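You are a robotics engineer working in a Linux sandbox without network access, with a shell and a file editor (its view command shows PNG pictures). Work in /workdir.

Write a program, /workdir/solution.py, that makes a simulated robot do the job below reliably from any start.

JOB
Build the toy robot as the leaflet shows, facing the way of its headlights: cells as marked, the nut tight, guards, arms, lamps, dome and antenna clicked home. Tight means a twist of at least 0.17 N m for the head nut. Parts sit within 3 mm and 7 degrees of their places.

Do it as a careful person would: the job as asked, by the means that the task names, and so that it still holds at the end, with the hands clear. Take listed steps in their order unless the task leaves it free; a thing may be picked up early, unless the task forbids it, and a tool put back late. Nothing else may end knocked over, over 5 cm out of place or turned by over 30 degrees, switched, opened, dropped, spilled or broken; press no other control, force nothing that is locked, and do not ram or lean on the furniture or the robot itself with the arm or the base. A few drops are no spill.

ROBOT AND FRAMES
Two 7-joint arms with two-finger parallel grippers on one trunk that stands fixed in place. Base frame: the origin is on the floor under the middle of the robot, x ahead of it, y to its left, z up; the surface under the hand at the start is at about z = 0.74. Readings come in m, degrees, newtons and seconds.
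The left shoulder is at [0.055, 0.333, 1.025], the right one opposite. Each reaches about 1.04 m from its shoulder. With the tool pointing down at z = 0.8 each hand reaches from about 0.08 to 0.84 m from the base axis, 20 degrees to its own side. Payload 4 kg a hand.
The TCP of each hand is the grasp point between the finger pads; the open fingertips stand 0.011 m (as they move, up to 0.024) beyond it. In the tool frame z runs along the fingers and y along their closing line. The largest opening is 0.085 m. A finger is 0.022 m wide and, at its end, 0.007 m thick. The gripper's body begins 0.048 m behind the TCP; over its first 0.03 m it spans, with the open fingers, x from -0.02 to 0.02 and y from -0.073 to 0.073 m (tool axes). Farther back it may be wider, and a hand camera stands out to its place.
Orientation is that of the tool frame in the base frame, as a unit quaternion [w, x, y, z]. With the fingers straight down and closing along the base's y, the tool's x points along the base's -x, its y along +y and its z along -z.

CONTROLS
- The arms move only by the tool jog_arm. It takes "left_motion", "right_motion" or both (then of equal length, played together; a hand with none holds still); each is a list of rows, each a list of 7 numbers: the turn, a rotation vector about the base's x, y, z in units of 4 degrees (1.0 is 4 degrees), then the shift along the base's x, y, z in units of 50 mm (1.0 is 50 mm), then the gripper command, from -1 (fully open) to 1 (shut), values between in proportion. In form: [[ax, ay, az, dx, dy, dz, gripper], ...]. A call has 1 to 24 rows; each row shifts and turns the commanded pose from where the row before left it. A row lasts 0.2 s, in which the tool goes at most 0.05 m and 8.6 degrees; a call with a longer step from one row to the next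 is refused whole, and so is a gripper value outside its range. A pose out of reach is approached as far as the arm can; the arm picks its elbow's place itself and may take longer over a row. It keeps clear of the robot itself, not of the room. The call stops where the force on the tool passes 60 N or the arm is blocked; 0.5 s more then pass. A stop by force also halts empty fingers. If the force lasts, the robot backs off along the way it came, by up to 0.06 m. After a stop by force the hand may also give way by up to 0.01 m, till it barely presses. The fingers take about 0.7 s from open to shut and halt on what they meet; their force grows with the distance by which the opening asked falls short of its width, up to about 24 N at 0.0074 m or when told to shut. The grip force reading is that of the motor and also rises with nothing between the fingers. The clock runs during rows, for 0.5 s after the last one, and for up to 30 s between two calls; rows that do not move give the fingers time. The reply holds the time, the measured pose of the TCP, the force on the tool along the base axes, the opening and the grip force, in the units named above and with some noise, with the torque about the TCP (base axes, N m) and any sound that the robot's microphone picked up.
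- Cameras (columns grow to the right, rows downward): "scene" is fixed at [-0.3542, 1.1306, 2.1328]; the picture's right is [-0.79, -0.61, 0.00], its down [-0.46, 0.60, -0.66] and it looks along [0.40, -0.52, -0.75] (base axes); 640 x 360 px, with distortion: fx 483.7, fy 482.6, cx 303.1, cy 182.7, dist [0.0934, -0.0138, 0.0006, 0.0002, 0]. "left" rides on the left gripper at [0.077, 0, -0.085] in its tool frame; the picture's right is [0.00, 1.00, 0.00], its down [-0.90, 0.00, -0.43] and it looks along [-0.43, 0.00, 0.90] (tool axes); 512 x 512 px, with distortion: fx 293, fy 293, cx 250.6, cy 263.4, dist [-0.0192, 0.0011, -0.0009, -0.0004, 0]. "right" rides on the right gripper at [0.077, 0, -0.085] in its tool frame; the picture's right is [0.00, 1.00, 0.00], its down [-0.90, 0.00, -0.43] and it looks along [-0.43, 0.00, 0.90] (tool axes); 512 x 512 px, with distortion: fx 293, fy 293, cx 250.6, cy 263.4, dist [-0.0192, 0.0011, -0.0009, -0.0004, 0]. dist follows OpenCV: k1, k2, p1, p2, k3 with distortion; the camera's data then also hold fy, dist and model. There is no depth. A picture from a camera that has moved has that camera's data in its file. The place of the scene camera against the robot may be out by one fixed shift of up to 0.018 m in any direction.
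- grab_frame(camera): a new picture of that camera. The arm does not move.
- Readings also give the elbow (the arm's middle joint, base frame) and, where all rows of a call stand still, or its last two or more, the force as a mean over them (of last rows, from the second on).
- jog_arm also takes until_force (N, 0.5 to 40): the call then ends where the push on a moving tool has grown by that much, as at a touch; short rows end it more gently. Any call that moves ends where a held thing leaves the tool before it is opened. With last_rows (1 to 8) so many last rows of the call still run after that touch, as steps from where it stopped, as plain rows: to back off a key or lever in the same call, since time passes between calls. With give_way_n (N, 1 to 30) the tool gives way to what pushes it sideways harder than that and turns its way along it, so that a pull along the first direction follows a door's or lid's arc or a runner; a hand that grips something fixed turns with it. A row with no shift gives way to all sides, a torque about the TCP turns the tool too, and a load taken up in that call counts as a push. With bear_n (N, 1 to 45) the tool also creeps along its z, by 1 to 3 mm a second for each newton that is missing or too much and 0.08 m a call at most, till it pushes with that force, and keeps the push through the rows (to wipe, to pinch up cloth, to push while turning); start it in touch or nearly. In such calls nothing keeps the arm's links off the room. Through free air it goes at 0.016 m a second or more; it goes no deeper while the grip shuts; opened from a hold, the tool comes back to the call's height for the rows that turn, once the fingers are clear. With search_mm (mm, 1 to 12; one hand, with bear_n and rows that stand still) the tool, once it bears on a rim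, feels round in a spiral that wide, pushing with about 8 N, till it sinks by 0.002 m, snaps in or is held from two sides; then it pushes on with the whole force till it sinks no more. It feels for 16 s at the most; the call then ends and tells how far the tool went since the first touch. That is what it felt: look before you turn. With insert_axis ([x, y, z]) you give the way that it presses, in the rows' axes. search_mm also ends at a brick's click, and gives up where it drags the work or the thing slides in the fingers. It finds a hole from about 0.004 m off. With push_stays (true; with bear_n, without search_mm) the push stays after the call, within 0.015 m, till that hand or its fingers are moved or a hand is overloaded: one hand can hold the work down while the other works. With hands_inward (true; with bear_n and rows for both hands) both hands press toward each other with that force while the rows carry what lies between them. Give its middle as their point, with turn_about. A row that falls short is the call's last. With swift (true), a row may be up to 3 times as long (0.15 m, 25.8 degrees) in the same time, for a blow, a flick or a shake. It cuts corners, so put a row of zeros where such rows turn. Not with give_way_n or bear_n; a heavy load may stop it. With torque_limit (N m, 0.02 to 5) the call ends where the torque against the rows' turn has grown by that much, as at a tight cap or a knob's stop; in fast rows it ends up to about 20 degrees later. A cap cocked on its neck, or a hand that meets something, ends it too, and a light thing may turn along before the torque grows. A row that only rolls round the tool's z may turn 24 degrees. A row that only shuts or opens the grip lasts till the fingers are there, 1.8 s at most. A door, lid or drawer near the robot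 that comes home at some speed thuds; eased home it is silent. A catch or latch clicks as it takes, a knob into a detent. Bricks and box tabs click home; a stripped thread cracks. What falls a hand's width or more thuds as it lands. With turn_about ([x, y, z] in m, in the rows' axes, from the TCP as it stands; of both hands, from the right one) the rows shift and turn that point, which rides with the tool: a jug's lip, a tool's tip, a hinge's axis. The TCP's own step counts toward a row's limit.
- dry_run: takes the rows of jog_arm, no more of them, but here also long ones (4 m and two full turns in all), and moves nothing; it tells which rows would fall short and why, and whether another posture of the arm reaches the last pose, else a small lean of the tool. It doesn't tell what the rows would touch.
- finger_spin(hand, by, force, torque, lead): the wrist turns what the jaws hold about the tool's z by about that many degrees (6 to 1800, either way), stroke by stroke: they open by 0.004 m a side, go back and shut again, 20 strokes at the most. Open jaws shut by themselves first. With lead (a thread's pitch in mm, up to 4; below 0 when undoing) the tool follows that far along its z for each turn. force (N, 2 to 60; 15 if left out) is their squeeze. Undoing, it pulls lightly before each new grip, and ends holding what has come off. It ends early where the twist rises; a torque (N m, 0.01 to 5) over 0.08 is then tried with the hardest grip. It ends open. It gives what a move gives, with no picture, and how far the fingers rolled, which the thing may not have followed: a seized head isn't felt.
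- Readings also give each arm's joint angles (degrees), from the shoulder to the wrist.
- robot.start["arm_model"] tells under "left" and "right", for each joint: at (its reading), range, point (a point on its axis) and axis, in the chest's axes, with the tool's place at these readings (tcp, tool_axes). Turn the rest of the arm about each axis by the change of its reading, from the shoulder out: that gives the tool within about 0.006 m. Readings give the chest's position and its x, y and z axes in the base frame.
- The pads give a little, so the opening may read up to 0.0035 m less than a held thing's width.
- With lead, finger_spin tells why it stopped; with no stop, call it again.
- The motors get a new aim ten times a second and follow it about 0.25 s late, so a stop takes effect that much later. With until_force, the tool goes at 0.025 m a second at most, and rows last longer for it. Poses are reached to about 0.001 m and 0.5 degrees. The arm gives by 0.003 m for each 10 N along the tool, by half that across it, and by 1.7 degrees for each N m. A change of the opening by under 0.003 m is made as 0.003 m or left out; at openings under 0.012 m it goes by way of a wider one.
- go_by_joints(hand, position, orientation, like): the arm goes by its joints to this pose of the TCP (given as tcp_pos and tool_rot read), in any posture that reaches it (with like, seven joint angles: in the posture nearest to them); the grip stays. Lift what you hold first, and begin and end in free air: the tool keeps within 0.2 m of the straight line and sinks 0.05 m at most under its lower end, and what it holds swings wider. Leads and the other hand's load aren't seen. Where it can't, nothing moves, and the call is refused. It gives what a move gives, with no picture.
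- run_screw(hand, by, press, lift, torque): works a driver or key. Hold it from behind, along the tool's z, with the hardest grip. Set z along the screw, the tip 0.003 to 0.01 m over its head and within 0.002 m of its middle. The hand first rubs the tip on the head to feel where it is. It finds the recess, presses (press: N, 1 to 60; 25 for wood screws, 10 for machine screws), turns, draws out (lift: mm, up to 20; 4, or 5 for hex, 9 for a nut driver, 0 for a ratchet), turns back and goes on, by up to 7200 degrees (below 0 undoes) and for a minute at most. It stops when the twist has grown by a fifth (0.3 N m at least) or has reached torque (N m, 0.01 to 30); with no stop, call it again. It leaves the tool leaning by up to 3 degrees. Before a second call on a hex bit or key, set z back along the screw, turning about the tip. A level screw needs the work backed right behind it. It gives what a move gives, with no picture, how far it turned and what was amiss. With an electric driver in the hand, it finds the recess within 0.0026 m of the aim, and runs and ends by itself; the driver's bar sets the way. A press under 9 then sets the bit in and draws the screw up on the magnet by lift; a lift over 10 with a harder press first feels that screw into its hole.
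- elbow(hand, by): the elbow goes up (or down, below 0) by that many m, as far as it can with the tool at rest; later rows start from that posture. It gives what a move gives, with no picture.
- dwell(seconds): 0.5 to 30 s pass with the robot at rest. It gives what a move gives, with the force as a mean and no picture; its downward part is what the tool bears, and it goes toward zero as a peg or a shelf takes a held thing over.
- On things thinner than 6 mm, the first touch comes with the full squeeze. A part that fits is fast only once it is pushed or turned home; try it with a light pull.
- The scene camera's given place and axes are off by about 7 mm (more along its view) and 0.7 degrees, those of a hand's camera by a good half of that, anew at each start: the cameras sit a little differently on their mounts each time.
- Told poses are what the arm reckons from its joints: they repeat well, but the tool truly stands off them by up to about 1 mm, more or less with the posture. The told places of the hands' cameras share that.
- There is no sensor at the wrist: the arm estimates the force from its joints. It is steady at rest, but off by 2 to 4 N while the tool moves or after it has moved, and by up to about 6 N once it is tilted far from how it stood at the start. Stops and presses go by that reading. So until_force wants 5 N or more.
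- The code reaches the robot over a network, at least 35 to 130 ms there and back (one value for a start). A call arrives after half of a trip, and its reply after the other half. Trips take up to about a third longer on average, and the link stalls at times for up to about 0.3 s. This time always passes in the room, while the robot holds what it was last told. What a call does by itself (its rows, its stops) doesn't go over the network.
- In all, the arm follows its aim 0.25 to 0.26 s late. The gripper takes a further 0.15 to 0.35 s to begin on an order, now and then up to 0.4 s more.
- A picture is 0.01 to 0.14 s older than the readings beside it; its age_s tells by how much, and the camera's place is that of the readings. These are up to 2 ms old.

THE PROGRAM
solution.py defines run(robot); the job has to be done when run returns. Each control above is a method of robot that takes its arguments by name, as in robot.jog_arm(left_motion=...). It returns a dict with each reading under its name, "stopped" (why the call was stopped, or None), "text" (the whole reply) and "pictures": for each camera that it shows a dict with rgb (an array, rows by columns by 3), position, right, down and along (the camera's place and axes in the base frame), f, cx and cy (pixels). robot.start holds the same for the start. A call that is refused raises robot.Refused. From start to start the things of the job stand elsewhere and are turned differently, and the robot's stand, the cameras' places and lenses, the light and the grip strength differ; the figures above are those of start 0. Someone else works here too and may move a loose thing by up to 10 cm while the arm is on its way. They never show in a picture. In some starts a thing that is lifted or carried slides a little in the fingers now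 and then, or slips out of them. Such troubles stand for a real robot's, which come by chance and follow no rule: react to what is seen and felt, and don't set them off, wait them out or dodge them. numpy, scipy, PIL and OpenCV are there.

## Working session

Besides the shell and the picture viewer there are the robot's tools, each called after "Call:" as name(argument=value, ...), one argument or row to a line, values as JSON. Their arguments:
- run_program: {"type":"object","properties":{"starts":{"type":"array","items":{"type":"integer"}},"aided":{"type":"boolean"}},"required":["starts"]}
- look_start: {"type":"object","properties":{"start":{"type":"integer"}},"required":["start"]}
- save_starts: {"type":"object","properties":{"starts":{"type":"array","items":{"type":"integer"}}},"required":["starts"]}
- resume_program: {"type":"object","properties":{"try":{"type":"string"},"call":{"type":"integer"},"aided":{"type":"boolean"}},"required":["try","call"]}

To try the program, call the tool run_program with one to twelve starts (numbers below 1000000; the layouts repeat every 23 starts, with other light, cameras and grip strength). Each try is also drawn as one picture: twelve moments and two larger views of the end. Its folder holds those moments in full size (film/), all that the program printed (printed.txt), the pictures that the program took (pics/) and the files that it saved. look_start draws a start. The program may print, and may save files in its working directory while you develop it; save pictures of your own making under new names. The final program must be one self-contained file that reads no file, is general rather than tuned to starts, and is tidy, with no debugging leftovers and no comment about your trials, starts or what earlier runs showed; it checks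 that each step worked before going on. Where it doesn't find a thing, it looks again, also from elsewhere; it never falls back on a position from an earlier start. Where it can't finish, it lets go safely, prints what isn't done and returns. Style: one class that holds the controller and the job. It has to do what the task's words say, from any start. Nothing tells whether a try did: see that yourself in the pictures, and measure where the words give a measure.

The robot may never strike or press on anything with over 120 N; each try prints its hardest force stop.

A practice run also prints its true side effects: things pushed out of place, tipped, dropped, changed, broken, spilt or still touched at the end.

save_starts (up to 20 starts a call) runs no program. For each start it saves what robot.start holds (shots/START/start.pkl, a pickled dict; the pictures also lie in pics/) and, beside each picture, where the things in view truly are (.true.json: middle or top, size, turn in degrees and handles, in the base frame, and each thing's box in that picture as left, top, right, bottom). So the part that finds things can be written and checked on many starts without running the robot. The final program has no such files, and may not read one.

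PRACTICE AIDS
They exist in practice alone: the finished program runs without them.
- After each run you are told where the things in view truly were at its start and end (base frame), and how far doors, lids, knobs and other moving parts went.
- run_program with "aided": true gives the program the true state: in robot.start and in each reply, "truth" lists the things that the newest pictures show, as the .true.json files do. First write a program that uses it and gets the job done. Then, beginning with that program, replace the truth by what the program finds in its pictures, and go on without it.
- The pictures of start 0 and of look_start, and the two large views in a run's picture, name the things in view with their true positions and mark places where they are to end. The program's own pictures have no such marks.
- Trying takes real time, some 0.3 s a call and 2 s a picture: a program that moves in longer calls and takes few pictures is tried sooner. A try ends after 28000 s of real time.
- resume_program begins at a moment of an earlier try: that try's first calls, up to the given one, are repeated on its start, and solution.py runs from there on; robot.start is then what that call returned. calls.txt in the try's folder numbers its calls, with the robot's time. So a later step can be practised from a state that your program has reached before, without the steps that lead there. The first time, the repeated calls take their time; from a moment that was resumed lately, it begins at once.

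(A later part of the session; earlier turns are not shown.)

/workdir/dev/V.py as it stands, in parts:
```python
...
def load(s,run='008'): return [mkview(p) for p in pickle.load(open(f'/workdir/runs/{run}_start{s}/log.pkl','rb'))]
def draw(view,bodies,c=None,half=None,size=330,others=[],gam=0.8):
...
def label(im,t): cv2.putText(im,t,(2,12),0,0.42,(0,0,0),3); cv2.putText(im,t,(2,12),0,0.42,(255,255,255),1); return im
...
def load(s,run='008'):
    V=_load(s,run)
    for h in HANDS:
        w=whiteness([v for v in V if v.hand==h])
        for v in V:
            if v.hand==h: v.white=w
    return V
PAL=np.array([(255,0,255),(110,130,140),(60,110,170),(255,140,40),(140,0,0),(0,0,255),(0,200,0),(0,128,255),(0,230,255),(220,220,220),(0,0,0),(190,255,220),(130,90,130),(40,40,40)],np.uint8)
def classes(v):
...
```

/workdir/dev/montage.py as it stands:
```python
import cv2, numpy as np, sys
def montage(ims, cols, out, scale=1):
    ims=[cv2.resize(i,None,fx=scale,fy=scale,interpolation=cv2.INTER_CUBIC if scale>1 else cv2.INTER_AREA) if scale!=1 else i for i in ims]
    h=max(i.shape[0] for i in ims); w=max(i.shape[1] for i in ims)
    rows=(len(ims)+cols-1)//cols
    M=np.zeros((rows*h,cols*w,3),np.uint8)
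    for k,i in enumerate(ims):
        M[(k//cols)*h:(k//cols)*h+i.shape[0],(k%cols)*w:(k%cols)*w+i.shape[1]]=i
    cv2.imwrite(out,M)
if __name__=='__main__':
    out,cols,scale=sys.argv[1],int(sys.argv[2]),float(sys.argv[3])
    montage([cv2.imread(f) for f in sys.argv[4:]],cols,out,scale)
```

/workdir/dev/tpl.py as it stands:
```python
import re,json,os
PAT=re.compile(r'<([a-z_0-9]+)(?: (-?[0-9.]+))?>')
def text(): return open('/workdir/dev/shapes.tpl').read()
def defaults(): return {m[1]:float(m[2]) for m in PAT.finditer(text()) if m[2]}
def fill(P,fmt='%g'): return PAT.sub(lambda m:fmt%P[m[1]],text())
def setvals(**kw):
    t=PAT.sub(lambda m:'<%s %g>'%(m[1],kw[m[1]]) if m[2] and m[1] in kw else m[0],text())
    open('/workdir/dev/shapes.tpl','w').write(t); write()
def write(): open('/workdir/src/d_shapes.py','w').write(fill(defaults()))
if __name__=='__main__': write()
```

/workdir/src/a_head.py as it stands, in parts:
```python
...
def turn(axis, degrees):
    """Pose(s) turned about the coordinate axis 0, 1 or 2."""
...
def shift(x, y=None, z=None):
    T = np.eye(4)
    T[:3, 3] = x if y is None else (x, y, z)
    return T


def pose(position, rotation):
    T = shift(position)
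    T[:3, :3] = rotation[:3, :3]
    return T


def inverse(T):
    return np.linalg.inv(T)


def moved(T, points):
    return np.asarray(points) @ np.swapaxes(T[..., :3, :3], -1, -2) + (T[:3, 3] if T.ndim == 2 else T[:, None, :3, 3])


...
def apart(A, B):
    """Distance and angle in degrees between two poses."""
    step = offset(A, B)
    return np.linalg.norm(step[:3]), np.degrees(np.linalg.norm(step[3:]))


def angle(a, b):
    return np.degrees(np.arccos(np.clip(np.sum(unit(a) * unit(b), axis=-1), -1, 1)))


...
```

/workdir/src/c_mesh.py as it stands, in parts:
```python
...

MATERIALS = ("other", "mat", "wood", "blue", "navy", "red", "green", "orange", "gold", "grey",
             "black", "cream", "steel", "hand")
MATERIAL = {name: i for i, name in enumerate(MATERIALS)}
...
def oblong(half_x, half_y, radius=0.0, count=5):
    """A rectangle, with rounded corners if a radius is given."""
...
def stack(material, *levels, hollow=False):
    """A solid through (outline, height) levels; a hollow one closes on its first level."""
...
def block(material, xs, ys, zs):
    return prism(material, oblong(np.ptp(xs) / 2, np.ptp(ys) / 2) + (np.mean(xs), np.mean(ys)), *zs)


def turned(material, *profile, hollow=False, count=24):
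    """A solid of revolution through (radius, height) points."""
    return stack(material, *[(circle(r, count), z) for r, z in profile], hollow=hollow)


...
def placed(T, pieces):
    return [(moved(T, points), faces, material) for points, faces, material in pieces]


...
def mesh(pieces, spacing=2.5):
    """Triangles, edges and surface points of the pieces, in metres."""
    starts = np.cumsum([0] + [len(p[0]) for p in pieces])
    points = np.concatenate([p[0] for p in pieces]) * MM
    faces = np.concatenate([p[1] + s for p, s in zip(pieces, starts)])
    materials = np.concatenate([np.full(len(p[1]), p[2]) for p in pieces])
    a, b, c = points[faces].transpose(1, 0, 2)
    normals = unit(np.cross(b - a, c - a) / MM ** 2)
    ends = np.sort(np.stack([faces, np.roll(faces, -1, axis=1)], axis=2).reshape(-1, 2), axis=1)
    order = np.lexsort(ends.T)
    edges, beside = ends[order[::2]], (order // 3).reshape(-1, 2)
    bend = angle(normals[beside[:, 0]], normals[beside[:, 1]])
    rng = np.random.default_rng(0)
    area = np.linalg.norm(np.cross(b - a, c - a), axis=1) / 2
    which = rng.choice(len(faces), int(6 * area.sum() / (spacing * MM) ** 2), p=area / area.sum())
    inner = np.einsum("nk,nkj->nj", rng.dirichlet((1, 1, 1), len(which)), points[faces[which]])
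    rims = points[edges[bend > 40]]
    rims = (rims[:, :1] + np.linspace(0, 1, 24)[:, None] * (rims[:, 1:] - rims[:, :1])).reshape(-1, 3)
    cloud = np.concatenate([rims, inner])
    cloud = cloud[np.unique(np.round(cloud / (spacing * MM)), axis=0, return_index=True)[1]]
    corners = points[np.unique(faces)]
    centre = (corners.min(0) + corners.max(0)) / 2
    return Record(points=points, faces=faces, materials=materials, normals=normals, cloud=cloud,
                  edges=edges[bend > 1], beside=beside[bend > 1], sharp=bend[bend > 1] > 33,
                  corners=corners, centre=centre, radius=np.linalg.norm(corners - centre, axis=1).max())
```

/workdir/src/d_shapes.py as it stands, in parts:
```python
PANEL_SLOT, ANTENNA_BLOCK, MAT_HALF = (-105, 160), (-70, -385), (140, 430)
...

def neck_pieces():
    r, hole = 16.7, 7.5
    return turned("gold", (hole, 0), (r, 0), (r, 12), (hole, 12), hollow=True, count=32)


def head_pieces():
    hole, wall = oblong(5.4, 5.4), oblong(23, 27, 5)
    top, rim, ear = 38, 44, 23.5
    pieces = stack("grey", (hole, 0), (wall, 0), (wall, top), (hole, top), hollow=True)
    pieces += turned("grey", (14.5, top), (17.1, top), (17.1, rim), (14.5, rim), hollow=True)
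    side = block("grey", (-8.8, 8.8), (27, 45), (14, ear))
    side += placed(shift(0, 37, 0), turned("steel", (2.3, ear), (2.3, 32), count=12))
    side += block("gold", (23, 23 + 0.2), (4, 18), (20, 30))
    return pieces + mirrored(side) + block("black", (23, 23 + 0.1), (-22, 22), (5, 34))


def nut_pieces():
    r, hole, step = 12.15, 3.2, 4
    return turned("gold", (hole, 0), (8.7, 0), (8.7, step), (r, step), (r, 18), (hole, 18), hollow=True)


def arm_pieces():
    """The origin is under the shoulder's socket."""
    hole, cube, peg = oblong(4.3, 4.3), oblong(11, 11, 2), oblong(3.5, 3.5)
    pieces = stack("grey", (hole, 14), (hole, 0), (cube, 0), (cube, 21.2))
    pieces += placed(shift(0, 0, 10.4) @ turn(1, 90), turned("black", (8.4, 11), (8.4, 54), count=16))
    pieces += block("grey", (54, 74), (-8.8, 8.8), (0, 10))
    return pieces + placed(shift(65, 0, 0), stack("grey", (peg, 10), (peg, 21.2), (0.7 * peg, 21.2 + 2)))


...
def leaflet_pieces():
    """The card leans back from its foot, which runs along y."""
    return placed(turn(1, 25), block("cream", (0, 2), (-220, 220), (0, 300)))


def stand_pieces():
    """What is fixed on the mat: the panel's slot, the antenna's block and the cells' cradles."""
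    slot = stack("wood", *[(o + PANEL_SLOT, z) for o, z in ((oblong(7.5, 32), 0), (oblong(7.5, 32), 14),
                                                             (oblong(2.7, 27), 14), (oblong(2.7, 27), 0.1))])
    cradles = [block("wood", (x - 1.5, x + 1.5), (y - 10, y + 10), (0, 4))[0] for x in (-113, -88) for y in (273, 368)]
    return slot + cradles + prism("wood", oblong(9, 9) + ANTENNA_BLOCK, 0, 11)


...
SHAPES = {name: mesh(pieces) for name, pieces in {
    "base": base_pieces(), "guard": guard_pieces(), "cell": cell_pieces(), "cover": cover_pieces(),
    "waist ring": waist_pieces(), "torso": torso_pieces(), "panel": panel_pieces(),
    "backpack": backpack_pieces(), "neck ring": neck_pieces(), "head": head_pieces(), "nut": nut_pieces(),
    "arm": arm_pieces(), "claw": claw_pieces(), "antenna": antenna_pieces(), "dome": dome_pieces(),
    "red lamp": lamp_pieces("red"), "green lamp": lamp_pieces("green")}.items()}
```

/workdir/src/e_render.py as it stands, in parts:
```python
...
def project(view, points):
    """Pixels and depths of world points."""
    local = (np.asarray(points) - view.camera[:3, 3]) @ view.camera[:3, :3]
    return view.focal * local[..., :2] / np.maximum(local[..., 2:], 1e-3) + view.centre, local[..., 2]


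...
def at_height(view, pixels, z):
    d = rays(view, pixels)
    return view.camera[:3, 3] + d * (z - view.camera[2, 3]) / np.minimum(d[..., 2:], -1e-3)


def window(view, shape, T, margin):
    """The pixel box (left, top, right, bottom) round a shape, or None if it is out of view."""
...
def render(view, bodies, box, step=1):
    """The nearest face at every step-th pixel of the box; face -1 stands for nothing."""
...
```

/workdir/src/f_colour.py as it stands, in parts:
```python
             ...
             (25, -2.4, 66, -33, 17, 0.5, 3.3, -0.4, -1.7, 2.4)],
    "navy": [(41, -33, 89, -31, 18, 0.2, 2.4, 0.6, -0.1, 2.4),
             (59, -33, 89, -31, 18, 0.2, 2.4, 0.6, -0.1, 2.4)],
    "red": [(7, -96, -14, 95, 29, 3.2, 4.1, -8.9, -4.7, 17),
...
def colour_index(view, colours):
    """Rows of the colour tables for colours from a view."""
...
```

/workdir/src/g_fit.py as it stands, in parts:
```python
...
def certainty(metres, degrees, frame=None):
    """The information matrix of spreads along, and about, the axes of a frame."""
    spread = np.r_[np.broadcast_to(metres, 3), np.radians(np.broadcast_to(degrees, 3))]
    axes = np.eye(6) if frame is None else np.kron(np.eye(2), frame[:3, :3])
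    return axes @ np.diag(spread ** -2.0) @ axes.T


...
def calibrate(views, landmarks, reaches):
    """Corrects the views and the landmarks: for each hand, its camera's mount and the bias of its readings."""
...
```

View /workdir/view/a.png

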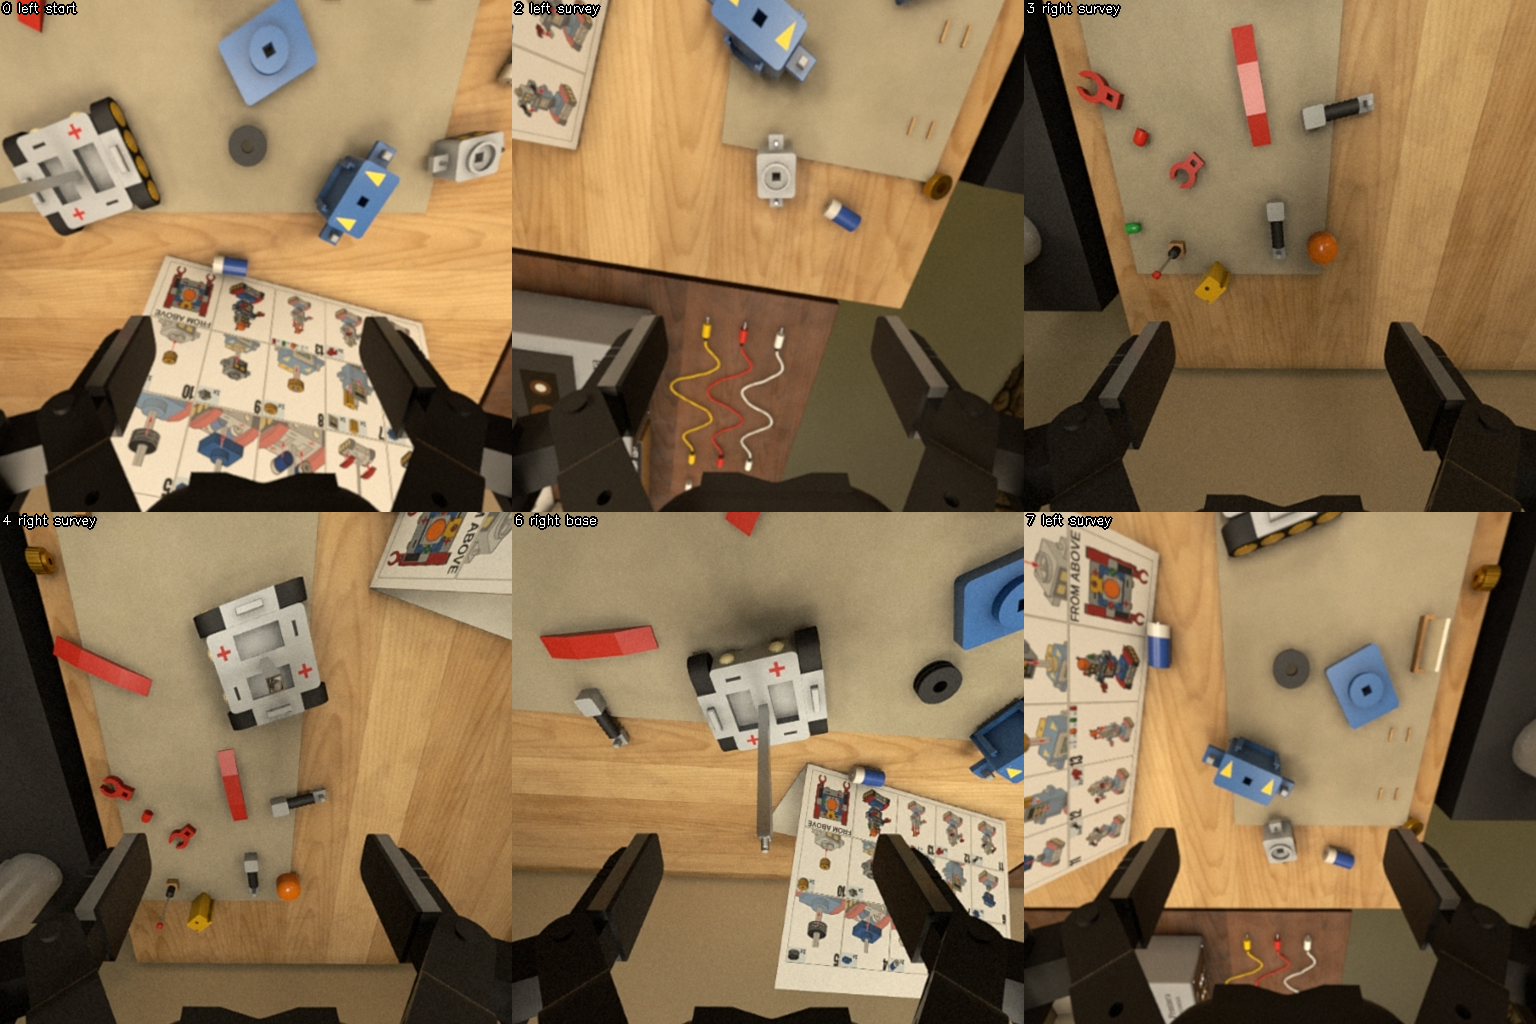

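```bash
cd /workdir/dev; cat colour.tpl | head -8; grep -n "def cell_pieces" -A8 shapes.tpl; grep -n "def leaflet" -A4 shapes.tpl; tail -8 shapes.tpl; cat > /tmp/a.py <<'E'
import json,glob,numpy as np
for s in range(23):
    T={}
    for f in glob.glob(f'/workdir/shots/{s}/pics/*.true.json'):
        for t in json.load(open(f))['things']: T[(t['name'],tuple(t['centre']))]=t
    print(s,[(t['name'].split()[-1],t['tilt']) for t in T.values() if t['tilt']>3], set(t['name'] for t in T.values()) if s==0 else len(T))
E
./py /tmp/a.py
```

```text
# ---------------------------------------------------------------- colours

# Each material's shades against the mat: share; mean brightness, blueness, redness; their spread (Cholesky).
SHADES = {
@TABLE@
}
37:def cell_pieces():
38-    """The cell lies along x, its plus end ahead."""
39-    r = <cell_r 12.8>
40-    pieces = turned("navy", (r, -25), (r, <cell_band 9.7>)) + turned("cream", (r, <cell_band>), (r, <cell_end 23.2>))
41-    pieces += turned("steel", (<nub 3.3>, <cell_end>), (<nub>, 25), count=12)
42-    return placed(shift(0, 0, 13) @ turn(1, 90), pieces)
43-
44-
45-def cover_pieces():
142:def leaflet_pieces():
143-    """The card leans back from its foot, which runs along y."""
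144-    return placed(turn(1, 25), block("cream", (0, 2), (-220, 220), (0, 300)))
145-
146-

SHAPES = {name: mesh(pieces) for name, pieces in {
    "base": base_pieces(), "guard": guard_pieces(), "cell": cell_pieces(), "cover": cover_pieces(),
    "waist ring": waist_pieces(), "torso": torso_pieces(), "panel": panel_pieces(),
    "backpack": backpack_pieces(), "neck ring": neck_pieces(), "head": head_pieces(), "nut": nut_pieces(),
    "arm": arm_pieces(), "claw": claw_pieces(), "antenna": antenna_pieces(), "dome": dome_pieces(),
    "red lamp": lamp_pieces("red"), "green lamp": lamp_pieces("green")}.items()}

0 [('cell', 7), ('cell', 7), ('ring', 12), ('claw', 19), ('arm', 14)] {'round cell', 'waist ring', 'chest panel', 'robot arm', 'head nut', 'robot torso', 'robot backpack', 'track guard', 'battery cover', 'robot head', 'neck ring', 'robot drive base', 'robot claw'}
1 [('cell', 7), ('cell', 7)] 16
2 [('cell', 7), ('ring', 21), ('claw', 19)] 16
3 [('cell', 7), ('cover', 6), ('ring', 17), ('arm', 90)] 16
4 [('cell', 105), ('cell', 7), ('guard', 9), ('arm', 7)] 16
5 [('cell', 15), ('cell', 7), ('head', 11), ('claw', 29), ('arm', 28)] 16
6 [('cell', 7), ('cell', 7), ('backpack', 90), ('head', 11)] 16
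7 [('cell', 22), ('backpack', 90)] 16
8 [('cell', 112), ('cell', 7), ('backpack', 20), ('head', 14), ('claw', 16)] 16
9 [('cell', 12), ('cell', 7), ('ring', 15), ('ring', 19), ('claw', 12)] 16
10 [('cell', 158), ('cell', 38), ('ring', 19), ('head', 10), ('nut', 90), ('arm', 5)] 16
11 [('cell', 7), ('cell', 7), ('cover', 14), ('head', 13), ('claw', 17), ('guard', 14), ('nut', 90)] 16
12 [('cell', 7), ('cell', 7), ('claw', 21), ('guard', 16), ('lamp', 90)] 16
13 [('cell', 7), ('cell', 7), ('cover', 10), ('backpack', 13), ('ring', 14), ('claw', 12)] 16
14 [('cell', 16), ('cell', 22), ('nut', 90)] 16
15 [('cell', 7), ('cell', 7), ('guard', 21), ('nut', 13)] 16
16 [('cell', 7), ('ring', 16), ('ring', 20), ('claw', 11), ('claw', 17), ('guard', 30), ('nut', 90)] 16
17 [('cell', 12), ('cell', 7), ('claw', 18), ('guard', 29)] 16
18 [('cell', 7), ('cell', 112), ('ring', 15), ('backpack', 90), ('ring', 19), ('head', 13), ('guard', 22), ('arm', 8)] 16
19 [('cell', 22), ('cell', 7), ('cover', 10), ('ring', 25), ('claw', 19)] 16
20 [('cell', 7), ('cell', 7), ('ring', 23)] 16
21 [('cell', 7), ('cell', 7), ('ring', 12), ('ring', 14), ('claw', 16)] 16
22 [('cell', 160), ('cell', 7), ('cover', 8), ('ring', 20), ('claw', 18), ('guard', 8), ('arm', 20)] 16
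```

```bash
cd /workdir/dev; python - <<'E'
t=open('shapes.tpl').read()
t=t.replace('''    """The cell lies along x, its plus end ahead."""
''','''    """The cell stands about its middle, its plus end up."""
''').replace('''    pieces += turned("steel", (<nub 3.3>, <cell_end>), (<nub>, 25), count=12)
    return placed(shift(0, 0, 13) @ turn(1, 90), pieces)
''','''    return pieces + turned("steel", (<nub 3.3>, <cell_end>), (<nub>, 25), count=12)
''')
t=t.rstrip()+'''
MAT = mesh(block("mat", (-140, 140), (-430, 430), (-8, 0)), 40)
LEAFLET, STANDS = mesh(leaflet_pieces(), 12), mesh(stand_pieces())
'''
open('shapes.tpl','w').write(t)
import tpl; tpl.write()
s=open('../src/c_mesh.py').read()
s=s.replace("corners=corners, centre=centre, radius","corners=corners, middle=inner.mean(0), centre=centre, radius")
open('../src/c_mesh.py','w').write(s)
E
cat > ../src/h_find.py <<'E'


# ---------------------------------------------------------------- finding things on the bench

SIDES = [np.eye(4), turn(0, 90), turn(0, -90), turn(1, 90), turn(1, -90), turn(0, 180)]
ROUND = 24


def kind(key, spins, count=1, lies=()):
    """Its telling material, how many turns about z leave it the same, and the sides that it often lies on."""
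    return Record(key=MATERIAL[key], spins=spins, count=count, lies=[SIDES[k] for k in (0, *lies)])


KINDS = {
    "base": kind("grey", 1), "torso": kind("blue", 1), "cover": kind("blue", 2), "head": kind("grey", 1),
    "guard": kind("red", 2, 2), "panel": kind("cream", 1), "antenna": kind("red", ROUND),
    "waist ring": kind("black", ROUND), "arm": kind("black", 1, 2, (1, 2)), "cell": kind("navy", ROUND, 2, (1,)),
    "dome": kind("orange", ROUND), "backpack": kind("gold", 1, 1, (1, 2, 3, 4)), "neck ring": kind("gold", ROUND),
    "nut": kind("gold", ROUND, 1, (1, 5)), "claw": kind("red", 1, 2), "green lamp": kind("green", ROUND, 1, (1,)),
    "red lamp": kind("red", ROUND, 1, (1,))}
BENCH = np.array([(-0.19, -0.62), (0.34, 0.56)])


def lookup(view, points, table):
    """The entries of a picture-sized table under world points; zero out of view."""
    pixels, depth = project(view, points)
    pixels[depth < 0.02] = -9
    return cv2.remap(table, np.clip(pixels, -9, 999).astype(np.float32), None, cv2.INTER_NEAREST)


def uncovered(view, bodies):
    """The pixels that show neither the fingers nor one of the bodies."""
    size = view.image.shape[1::-1]
    free = render(view, list(bodies) + [(view.fingers, view.tool)], np.r_[0, 0, size], 2).face < 0
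    return cv2.erode(cv2.resize(free.astype(np.float32), size, interpolation=cv2.INTER_NEAREST), np.ones((3, 3)))


def best_border(views, places, inside, outside):
    """The place that has wood on the outside of a border and none on its inside."""
    score = np.zeros(len(places))
    for view in views:
        wood = (cv2.blur(COLOUR_FITS[view.tones, MATERIAL["wood"]], (3, 3)) + 1) * uncovered(view, [])
        for k in range(0, len(places), 4000):
            within, beyond = (lookup(view, moved(places[k:k + 4000], side), wood) for side in (inside, outside))
            score[k:k + 4000] += np.sum((beyond - within) * (within * beyond > 0), axis=1)
    return places[np.argmax(score)]


def grid_of(xs, ys, z, yaws):
    x, y, yaw = np.reshape(np.meshgrid(xs, ys, yaws), (3, -1))
    places = turn(2, yaw)
    places[:, :3, 3] = np.c_[x, y, np.full(len(x), z)]
    return places


def border(half_x, half_y, count):
    """Points along a rectangle's four sides."""
    corners = oblong(half_x, half_y)
    points = np.linspace(corners, np.roll(corners, -1, axis=0), count + 2)[1:-1].reshape(-1, 2)
    return np.c_[points, np.zeros(len(points))] * MM


def find_mat(views):
    places = grid_of(np.arange(0.3, 0.68, 0.008), np.arange(-0.14, 0.26, 0.008), MAT_TOP, (-3, -1.5, 0, 1.5, 3))
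    guess = best_border(views, places, border(131, 421, 12), border(149, 439, 12))
    return fit(MAT, guess, certainty((0.01, 0.01, 1e-4), (0.02, 0.02, 2)), views, [], (8, 4, 2), 1.5 * MM)


def find_leaflet(views, mat):
    card = turn(1, -65) @ shift(0.15, 0, 0)
    inside, outside = (moved(card, border(150 + d, 220 + d, 8)) for d in (-12, 12))
    places = mat @ grid_of(np.arange(0.1, 0.46, 0.012), np.arange(-0.5, 0.5, 0.012), TABLE_TOP - MAT_TOP, np.arange(-42, 43, 4))
    guess = best_border(views, places, inside, outside)
    return fit(LEAFLET, guess, certainty((0.01, 0.01, 0.001), (0.1, 0.1, 3)), views, [], (8, 5, 3), 2 * MM)


def floor_under(mat, points):
    local = moved(inverse(mat), points)
    return np.where(np.all(np.abs(local[..., :2]) < np.multiply(MAT_HALF, MM), axis=-1), MAT_TOP, TABLE_TOP)


def settled(shape, T, mat):
    """The pose in which a part comes to rest below T, and how sure that makes it; over the mat's edge it tips."""
    middle = moved(T, shape.middle)
    local = moved(inverse(mat), middle)
    beyond = np.abs(local[:2]) - np.multiply(MAT_HALF, MM)
    edge = mat @ turn(2, 90 * np.argmax(beyond) + 180 * (local[np.argmax(beyond)] < 0))
    tips = np.arange(0, 33, 2) if -2 * MM < beyond.max() < shape.radius else np.zeros(1)
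    tipped = shift(middle) @ edge @ turn(1, tips) @ inverse(edge)
    tipped[:, :3, 3] = middle
    tipped = tipped @ shift(-middle) @ T
    points = moved(tipped, shape.cloud)
    lift = np.max(floor_under(mat, points) - points[..., 2], axis=1)
    best = np.argmin(lift + 1e-5 * tips)
    level = np.ptp(floor_under(mat, points[best] + 2 * MM * np.sign(points[best] - middle))) == 0
    prior = certainty((0.01, 0.01, 3e-4), (1.0, 1.0, 20)) if level else certainty((0.01, 0.01, 0.003), (4, 10, 20), edge)
    return shift(0, 0, lift[best]) @ tipped[best], prior


def likelihood(shape, T, views):
    """How the colours bear a pose out: the area (in square cm) that agrees less that which doesn't, and its share."""
    total = area = 1e-9
    for view in views:
        box = window(view, shape, T, 1)
        if box is not None:
            drawn = render(view, [(shape, T)], box)
            part = np.s_[box[1]:box[3], box[0]:box[2]]
            weight = (drawn.face >= 0) * view.free[part] * (100 * project(view, T[:3, 3])[1] / view.focal[0]) ** 2
            total += np.sum(weight * COLOUR_ODDS[view.tones[part], drawn.materials[drawn.face]]) / 3
            area += weight.sum()
    return total, total / area


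def hot_spots(name, views, mat):
    """Places on the bench that show a part's telling colour, the likeliest first."""
    shape, step = SHAPES[name], 4 * MM
    x, y = np.meshgrid(*[np.arange(*ends, step) for ends in BENCH.T])
    points = moved(mat, np.stack([x, y, np.full(x.shape, min(abs(shape.middle[2]), 0.03) + 2 * MM)], axis=-1))
    heat = sum(lookup(v, points, np.maximum(COLOUR_ODDS[v.tones, KINDS[name].key] - 1, 0) * v.free) for v in views)
    heat = heat / np.maximum(sum(lookup(v, points, v.free) for v in views), 1)
    size = min(shape.radius, 0.06) / step
    heat = cv2.GaussianBlur(heat, (0, 0), 0.45 * size)
    peaks = (heat == ndimage.maximum_filter(heat, int(1.5 * size))) & (heat > 0.08 * heat.max() + 0.01)
    return points[peaks][np.argsort(-heat[peaks])]


def guesses_at(name, spot, views, mat, sides):
    """A part on each side and in each heading, slid about a spot to where its colours suit best; best first."""
    shape, spins = SHAPES[name], KINDS[name].spins
    size = min(shape.radius, 0.075)
    scale, half, slide = size / 15, 22, 12
    offsets = np.moveaxis(np.mgrid[-half - slide:half + slide + 1, -half - slide:half + slide + 1], 0, -1)
    points = spot + scale * np.stack([offsets[..., 1], -offsets[..., 0], 0 * offsets[..., 0]], axis=-1)
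    merit = lambda v: lookup(v, points[half:-half, half:-half], v.free).mean() / np.linalg.norm(v.camera[:3, 3] - spot) ** 2
    layers = []
    for view in sorted(views, key=merit)[-2:]:
        eye = view.camera[:3, 3]
        overhead = Record(camera=pose(eye, turn(0, 180)), focal=np.full(2, (eye[2] - spot[2]) / scale),
                          centre=half + (eye - spot)[:2] * (1, -1) / scale)
        odds = {m: lookup(view, points, COLOUR_ODDS[view.tones, m] * view.free) for m in np.unique(shape.materials)}
        layers.append((overhead, odds))
    guesses = []
    for side in sides:
        upright = abs(side[2, 2]) > 0.5
        for yaw in np.arange(0, 360 / (spins if upright else 1), 15):
            T = turn(2, yaw) @ side
            T[:3, 3] = np.r_[spot[:2] - (T[:3, :3] @ shape.middle)[:2], floor_under(mat, spot) - np.min(shape.corners @ T[2, :3])]
            score = 0
            for overhead, odds in layers:
                drawn = render(overhead, [(shape, T)], np.array([0, 0, 2 * half + 1, 2 * half + 1]))
                materials = drawn.materials[drawn.face]
                score = score + sum(cv2.matchTemplate(odds[m], np.float32(materials == m), cv2.TM_CCORR) for m in odds)
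            row, column = np.unravel_index(np.argmax(score), score.shape)
            guesses.append((score.max(), shift((column - slide) * scale, (slide - row) * scale, 0) @ T))
    return [T for _, T in sorted(guesses, key=lambda guess: -guess[0])]


def difference(name, A, B):
    """The angle between two poses of a part, where turns that leave it the same don't count."""
    spins = KINDS[name].spins
    if spins == ROUND:
        return angle(A[:3, 2], B[:3, 2])
    return min(apart(A @ turn(2, 360 * k / spins), B)[1] for k in range(spins))


def judged(name, guess, prior, views, bodies, reaches=(4, 2.5, 1.5)):
    """A fit with its colour evidence and its merit, which is near 1 for a true find."""
    found = fit(SHAPES[name], guess, prior, views, bodies, reaches, 0.6 * MM)
    found.area, fill = likelihood(SHAPES[name], found.T, views)
    found.merit = (found.match + fill) / 1.6
    return found


def search(name, views, bodies, mat, sides, wanted=1):
    """The best finds of a part at different spots of the bench, among what the bodies leave uncovered."""
    for view in views:
        view.free = uncovered(view, bodies)
    finds = []
    for spot in hot_spots(name, views, mat)[:4 + wanted]:
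        rivals = []
        for T in guesses_at(name, spot, views, mat, sides)[:24]:
            if len(rivals) < 4 and all(difference(name, T, other) > 40 for other in rivals):
                rivals.append(T)
        fits = [judged(name, *settled(SHAPES[name], T, mat), views, bodies) for T in rivals]
        best = max(fits, key=lambda found: found.area * found.merit * (found.merit > 0))
        best.rivals=fits
        middle = moved(best.T, SHAPES[name].middle)
        twins = [f for f in finds if np.linalg.norm(moved(f.T, SHAPES[name].middle) - middle) < 0.5 * SHAPES[name].radius]
        if all(best.merit > twin.merit for twin in twins):
            finds = [f for f in finds if not any(f is twin for twin in twins)] + [best]
        if sum(f.merit > 0.85 for f in finds) >= wanted:
            break
    return sorted(finds, key=lambda found: -found.merit)[:wanted]
E
cat > d1.py <<'E'
from c1 import *
def homes(mat):
    return {'panel':mat@shift(*np.r_[PANEL_SLOT,0]*MM)@turn(2,180),'antenna':mat@shift(*np.r_[ANTENNA_BLOCK,0]*MM)}
def detect(s,run='008',verbose=True):
    V=load(s,run); t=time.time()
    for v in V: v.tones=colour_index(v,v.image).astype(np.int32)
    calibrate(V,[],(28,20,12,6,3))
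    mat=find_mat(V); t1=time.time()-t
    lf=find_leaflet(V,mat.T); t2=time.time()-t
    B=[(LEAFLET,lf.T),(STANDS,mat.T)]; out=[]
    for name,k in KINDS.items():
        t3=time.time()
        if name in homes(mat.T):
            for v in V: v.free=uncovered(v,B)
            F=[judged(name,homes(mat.T)[name],certainty([.002,.002,.0005],[3,3,2]),V,B)]
        else: F=search(name,V,B,mat.T,k.lies,k.count)
        if name=='base':
            m=Record(shape=SHAPES[name],T=F[0].T,prior=certainty([.02,.02,.0001],[.02,.02,5]))
            M=calibrate(V,[m],(8,6,4,3,2,1.5)); F[0].T=m.T
            mat=fit(MAT, mat.T, certainty((0.01, 0.01, 1e-4), (0.02, 0.02, 2)), V, [(m.shape,m.T)], (3, 2), 1 * MM); B[1]=(STANDS,mat.T)
        for f in F: f.name=name; f.time=time.time()-t3; B.append((SHAPES[name],f.T)); out.append(f)
    print(s,'mat %.2f leaflet %.2f t %.1f %.1f %.1f'%(mat.match,lf.match,t1,t2,time.time()-t),' '.join('%s:%.2f'%(f.name[:4],f.merit) for f in out))
    return V,mat,lf,out,B
def sheet(V,out,B,size=150):
    ims=[]
    for f in out:
        sh=SHAPES[f.name]; c=moved(f.T,sh.middle)
        def q(v):
            uv,d=project(v,c); return d+(9 if uv.min()<20 or uv.max()>490 or uncovered(v,[])[int(uv[1]),int(uv[0])]<1 else 0)
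        v=min(V,key=q)
        ims.append(label(draw(v,[(sh,f.T)],size=size,others=[b for b in B if b[1] is not f.T],half=sh.radius*1.2+.004),'%s %.2f %.2f'%(f.name[:5],f.merit,f.match)))
    return ims
if __name__=='__main__':
    ims=[]
    for s in map(int,sys.argv[1:]):
        V,mat,lf,out,B=detect(s); ims+=sheet(V,out,B)+[draw(V[0],[(LEAFLET,lf.T)],size=150)]
        pickle.dump((mat,lf,out),open(f'det{s}.pkl','wb'))
    montage(ims,11,'../view/a.png')
E
./py d1.py 0 10 16
```

```text
0 mat 0.67 leaflet 0.46 t 0.9 2.3 13.3 base:0.92 tors:1.00 cove:1.08 head:0.76 guar:1.13 guar:1.04 pane:0.83 ante:0.79 wais:0.97 arm:0.76 arm:0.71 cell:0.01 cell:-0.02 dome:0.90 back:1.05 neck:1.08 nut:0.76 claw:0.84 claw:0.73 gree:0.79 red :0.67
10 mat 0.65 leaflet 0.32 t 0.9 2.3 14.1 base:0.79 tors:0.94 cove:1.01 head:0.80 guar:1.12 guar:1.01 pane:0.76 ante:0.70 wais:1.09 arm:0.97 arm:0.33 cell:0.55 cell:0.45 dome:0.97 back:1.06 neck:0.50 nut:0.58 claw:0.85 claw:0.83 gree:0.83 red :0.78
16 mat 0.65 leaflet 0.38 t 0.9 2.3 11.8 base:0.93 tors:0.99 cove:1.10 head:0.82 guar:1.14 guar:0.99 pane:0.79 ante:0.82 wais:1.08 arm:0.85 arm:0.79 cell:0.59 cell:0.50 dome:0.93 back:1.02 neck:0.73 nut:0.41 claw:0.81 claw:0.78 gree:0.93 red :1.05
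```

View /workdir/view/a.png

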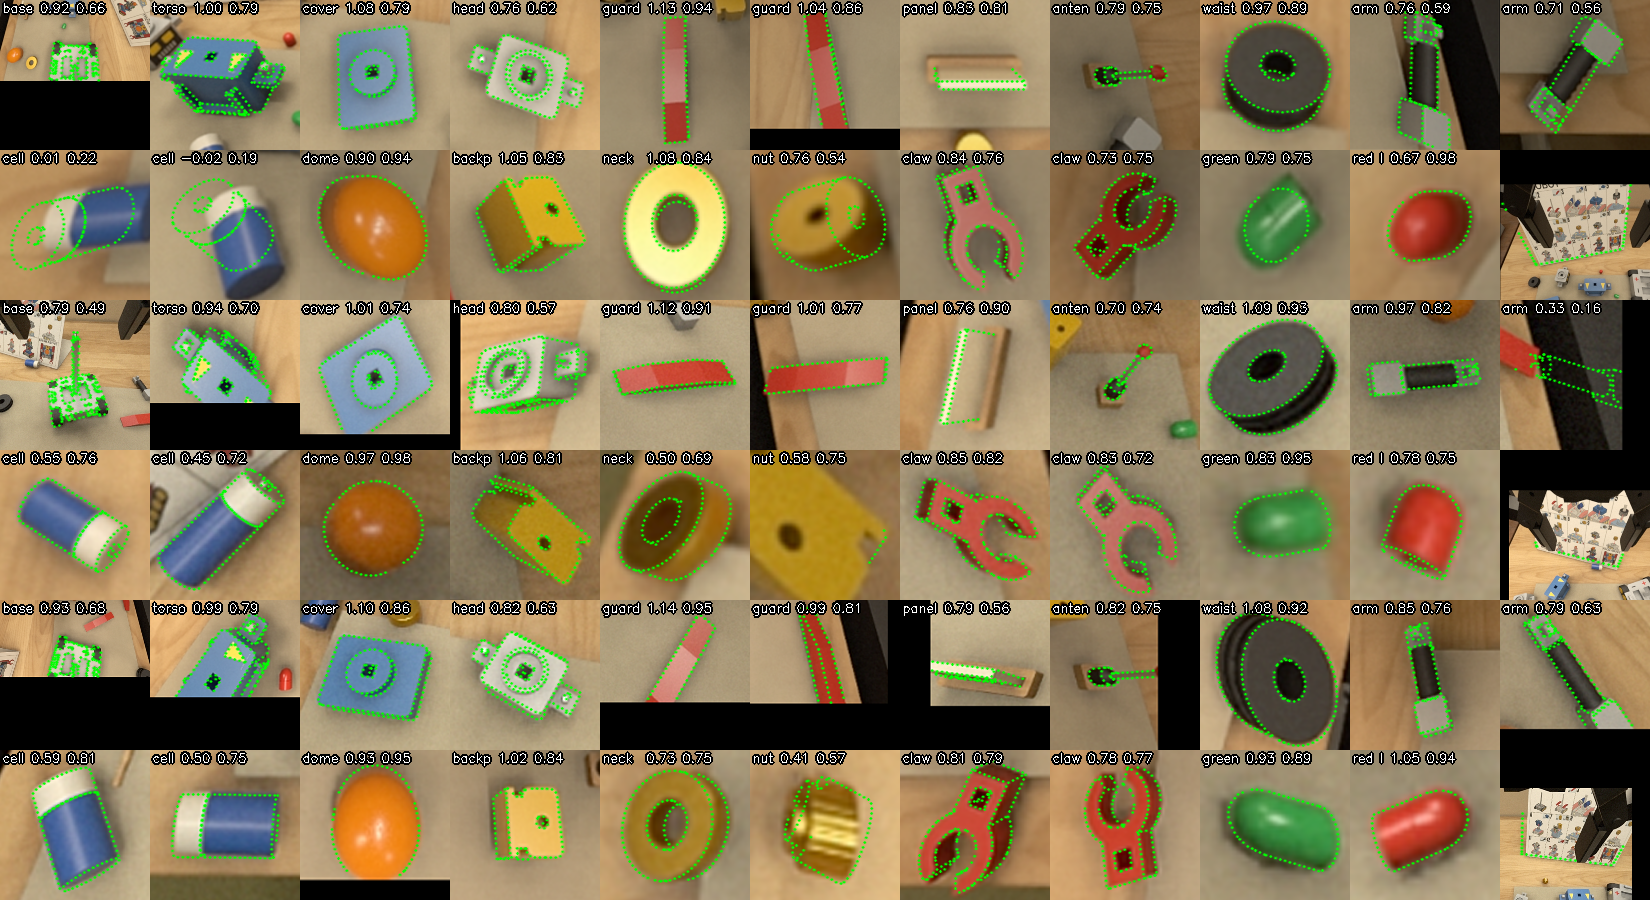

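```bash
cd /workdir/dev; python - <<'E'
s=open('../src/h_find.py').read()
s=s.replace('''def best_border(''','''def on_bench(view, mat):
    """The pixels that look at the part of the table where things may lie."""
    size = view.image.shape[1::-1]
    pixels = np.stack(np.meshgrid(np.arange(1.5, size[0], 4), np.arange(1.5, size[1], 4)), axis=-1)
    local = moved(inverse(mat), at_height(view, pixels, TABLE_TOP))[..., :2]
    return cv2.resize(np.float32(np.all((local > BENCH[0]) & (local < BENCH[1]), axis=-1)), size)


def best_border(''')
s=s.replace("view.free = uncovered(view, bodies)\n","view.free = uncovered(view, bodies) * on_bench(view, mat)\n")
s=s.replace("BENCH = np.array([(-0.19, -0.62), (0.34, 0.56)])","BENCH = np.array([(-0.183, -0.61), (0.34, 0.58)])")
s=s.replace('"neck ring": kind("gold"','"neck ring": kind("brass"').replace('"nut": kind("gold"','"nut": kind("brass"')
open('../src/h_find.py','w').write(s)
s=open('../src/c_mesh.py').read()
s=s.replace('"gold", "grey",\n             "black", "cream", "steel", "hand")','"gold", "grey",\n             "black", "cream", "steel", "brass", "hand")')
open('../src/c_mesh.py','w').write(s)
t=open('shapes.tpl').read()
import re
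a=t.index('def neck_pieces'); b=t.index('def head_pieces'); t=t[:a]+t[a:b].replace('"gold"','"brass"')+t[b:]
a=t.index('def nut_pieces'); b=t.index('def arm_pieces'); t=t[:a]+t[a:b].replace('"gold"','"brass"')+t[b:]
open('shapes.tpl','w').write(t)
import tpl; tpl.write()
s=open('../src/f_colour.py').read()
s=s.replace('''    "navy": [(41, -33, 89, -31, 18, 0.2, 2.4, 0.6, -0.1, 2.4),
             (59, -33, 89, -31, 18, 0.2, 2.4, 0.6, -0.1, 2.4)],''','''    "navy": [(100, -40, 75, -26, 28, 0.2, 14, 0.6, -3, 5)],
    "brass": [(60, -45, -55, 20, 35, 0.7, 17, -1.7, -3.1, 6),(40, 10, -50, 8, 35, 6.1, 15, -3.2, -4.4, 7)],''')
open('../src/f_colour.py','w').write(s)
s=open('V.py').read()
s=s.replace("(130,90,130),(40,40,40)]","(130,90,130),(0,130,150),(40,40,40)]")
open('V.py','w').write(s)
E
cat > lab2.py <<'E'
from d1 import *
import gmm as G
def labels(s):
    V=load(s); mat,lf,out,cams=pickle.load(open(f'det{s}.pkl','rb')); C=[];L=[]
    good=[f for f in out if f.match>.6 or (f.name in('base','head') and f.match>.45)]
    B=[(SHAPES[f.name],f.T) for f in good]; bad=[(SHAPES[f.name],f.T) for f in out if not any(f is g for g in good)]
    rng=np.random.default_rng(s)
    for v,c in zip(V,cams):
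        v.camera,v.tool=c
        d=render(v,B+bad+[(v.fingers,v.tool),(LEAFLET,lf.T),(STANDS,mat.T)],np.array([0,0,512,512])); lab=d.materials[d.face]
        lab[d.body[d.face]>=len(B)]=MATERIAL['hand']
        P=moved(inverse(mat.T),at_height(v,np.stack(np.meshgrid(np.arange(512),np.arange(512)),-1),.748)); x,y=P[...,0],P[...,1]
        lab[(lab==0)&(abs(x)<.135)&(abs(y)<.425)]=1
        lab[(lab==0)&((abs(x)>.15)|(abs(y)>.44))&(x>-.17)&(x<.3)&(abs(y)<.54)]=2
        ok=ndimage.minimum_filter(lab,3)==ndimage.maximum_filter(lab,3); ok[(lab<3)&(ndimage.maximum_filter(lab,7)>2)]=False
        ok[440:]=False; ok[(np.arange(512)[:,None]>370)&(abs(np.arange(512)-256)>120)]=False
        for k in range(1,MATERIAL['hand']):
            for b in np.unique(d.body[d.face][ok&(lab==k)]):
                px=v.image[ok&(lab==k)&(d.body[d.face]==b)]
                px=px[rng.permutation(len(px))[:300 if k>2 else 1000]]; C.append(px/v.white*128); L+=[k]*len(px)
    return np.concatenate(C),np.array(L)
if __name__=='__main__':
    D=[labels(s) for s in STARTS]; C=np.concatenate([d[0] for d in D]); L=np.concatenate([d[1] for d in D]); print(np.bincount(L))
    pickle.dump((C,L),open('lab2.pkl','wb'))
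E
sed -i "s/pickle.dump((mat,lf,out),/pickle.dump((mat,lf,out,[(v.camera,v.tool) for v in V]),/" d1.py
sed -i "s#montage(ims,11,'../view/a.png')#montage(ims,11,'../view/d%s.png'%sys.argv[1])#" d1.py
cat > dall.sh <<'E'
(./py d1.py 0 2 3; ./py d1.py 6 7 9) > /tmp/o1 2>&1 &
(./py d1.py 10 11 12; ./py d1.py 14 16 20) > /tmp/o2 2>&1; wait; cat /tmp/o1 /tmp/o2
E
bash dall.sh; ./py lab2.py
```

```text
0 mat 0.64 leaflet 0.50 t 0.9 2.3 13.5 base:0.92 tors:0.99 cove:1.07 head:0.75 guar:1.13 guar:1.04 pane:0.83 ante:0.78 wais:0.97 arm:0.78 arm:0.71 cell:0.92 cell:0.76 dome:0.90 back:1.03 neck:1.01 nut:0.90 claw:0.83 claw:0.73 gree:0.80 red :0.68
2 mat 0.71 leaflet 0.32 t 0.9 2.2 11.9 base:0.76 tors:0.91 cove:1.08 head:0.85 guar:1.15 guar:1.08 pane:0.81 ante:0.62 wais:1.10 arm:0.93 arm:0.75 cell:1.03 cell:0.87 dome:0.94 back:1.11 neck:0.89 nut:0.91 claw:0.89 claw:0.74 gree:0.59 red :1.00
3 mat 0.76 leaflet 0.49 t 0.9 2.3 11.3 base:0.85 tors:1.00 cove:1.09 head:0.96 guar:1.11 guar:0.64 pane:0.82 ante:0.69 wais:1.08 arm:0.94 arm:0.68 cell:0.97 cell:0.85 dome:0.94 back:0.94 neck:0.89 nut:1.01 claw:0.94 claw:0.77 gree:0.64 red :0.91
6 mat 0.84 leaflet 0.46 t 0.9 2.2 10.9 base:0.88 tors:1.00 cove:1.05 head:0.86 guar:1.11 guar:1.08 pane:0.73 ante:0.72 wais:1.05 arm:0.97 arm:0.95 cell:0.95 cell:0.95 dome:0.97 back:1.00 neck:1.04 nut:0.84 claw:0.93 claw:0.90 gree:0.92 red :0.63
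7 mat 0.79 leaflet 0.51 t 0.9 2.3 10.7 base:0.94 tors:0.95 cove:1.12 head:0.79 guar:1.05 guar:0.96 pane:0.64 ante:0.72 wais:1.05 arm:0.97 arm:0.94 cell:0.99 cell:0.91 dome:0.97 back:0.96 neck:0.90 nut:0.85 claw:0.91 claw:0.88 gree:0.92 red :0.90
9 mat 0.70 leaflet 0.33 t 0.9 2.2 12.6 base:0.83 tors:0.92 cove:1.08 head:0.77 guar:1.03 guar:0.99 pane:0.74 ante:0.83 wais:1.08 arm:0.99 arm:0.91 cell:0.99 cell:0.92 dome:1.02 back:1.08 neck:0.83 nut:0.93 claw:0.93 claw:0.87 gree:1.00 red :0.85
10 mat 0.70 leaflet 0.32 t 0.9 2.4 13.4 base:0.80 tors:0.95 cove:1.07 head:0.88 guar:1.13 guar:1.07 pane:0.77 ante:0.76 wais:1.09 arm:0.97 arm:0.79 cell:0.88 cell:0.86 dome:0.95 back:1.06 neck:0.74 nut:0.61 claw:0.87 claw:0.86 gree:0.84 red :0.94
11 mat 0.64 leaflet 0.29 t 0.9 2.2 11.3 base:0.87 tors:0.86 cove:1.04 head:0.68 guar:1.04 guar:0.96 pane:0.70 ante:0.66 wais:0.98 arm:1.00 arm:0.85 cell:0.96 cell:0.73 dome:0.93 back:1.03 neck:0.98 nut:0.63 claw:0.80 claw:0.77 gree:0.73 red :0.78
12 mat 0.72 leaflet 0.48 t 0.9 2.2 10.2 base:0.89 tors:1.01 cove:1.11 head:0.87 guar:1.11 guar:1.03 pane:0.72 ante:0.64 wais:1.12 arm:1.00 arm:0.86 cell:1.00 cell:0.89 dome:1.00 back:1.07 neck:0.99 nut:0.74 claw:0.86 claw:0.74 gree:0.78 red :0.99
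14 mat 0.64 leaflet 0.50 t 0.9 2.2 11.1 base:0.86 tors:1.00 cove:1.06 head:0.85 guar:1.09 guar:0.97 pane:0.93 ante:0.76 wais:1.11 arm:0.95 arm:0.79 cell:0.92 cell:0.71 dome:1.06 back:1.09 neck:1.06 nut:0.65 claw:0.93 claw:0.92 gree:0.91 red :0.94
16 mat 0.62 leaflet 0.43 t 1.0 2.4 11.3 base:0.93 tors:0.98 cove:1.09 head:0.86 guar:1.14 guar:0.99 pane:0.77 ante:0.81 wais:1.07 arm:0.87 arm:0.80 cell:0.96 cell:0.83 dome:0.93 back:1.01 neck:0.86 nut:0.68 claw:0.79 claw:0.78 gree:0.92 red :1.04
20 mat 0.71 leaflet 0.31 t 0.8 2.2 13.2 base:0.80 tors:1.00 cove:1.05 head:0.78 guar:1.07 guar:1.04 pane:0.74 ante:0.66 wais:1.08 arm:0.83 arm:0.80 cell:0.96 cell:0.87 dome:0.95 back:1.08 neck:0.87 nut:0.85 claw:0.90 claw:0.88 gree:0.92 red :0.92
[     0 120000 120000  40418  30167  89418   9705  16114  28113  84356  74516  28511  24309  33827]
```

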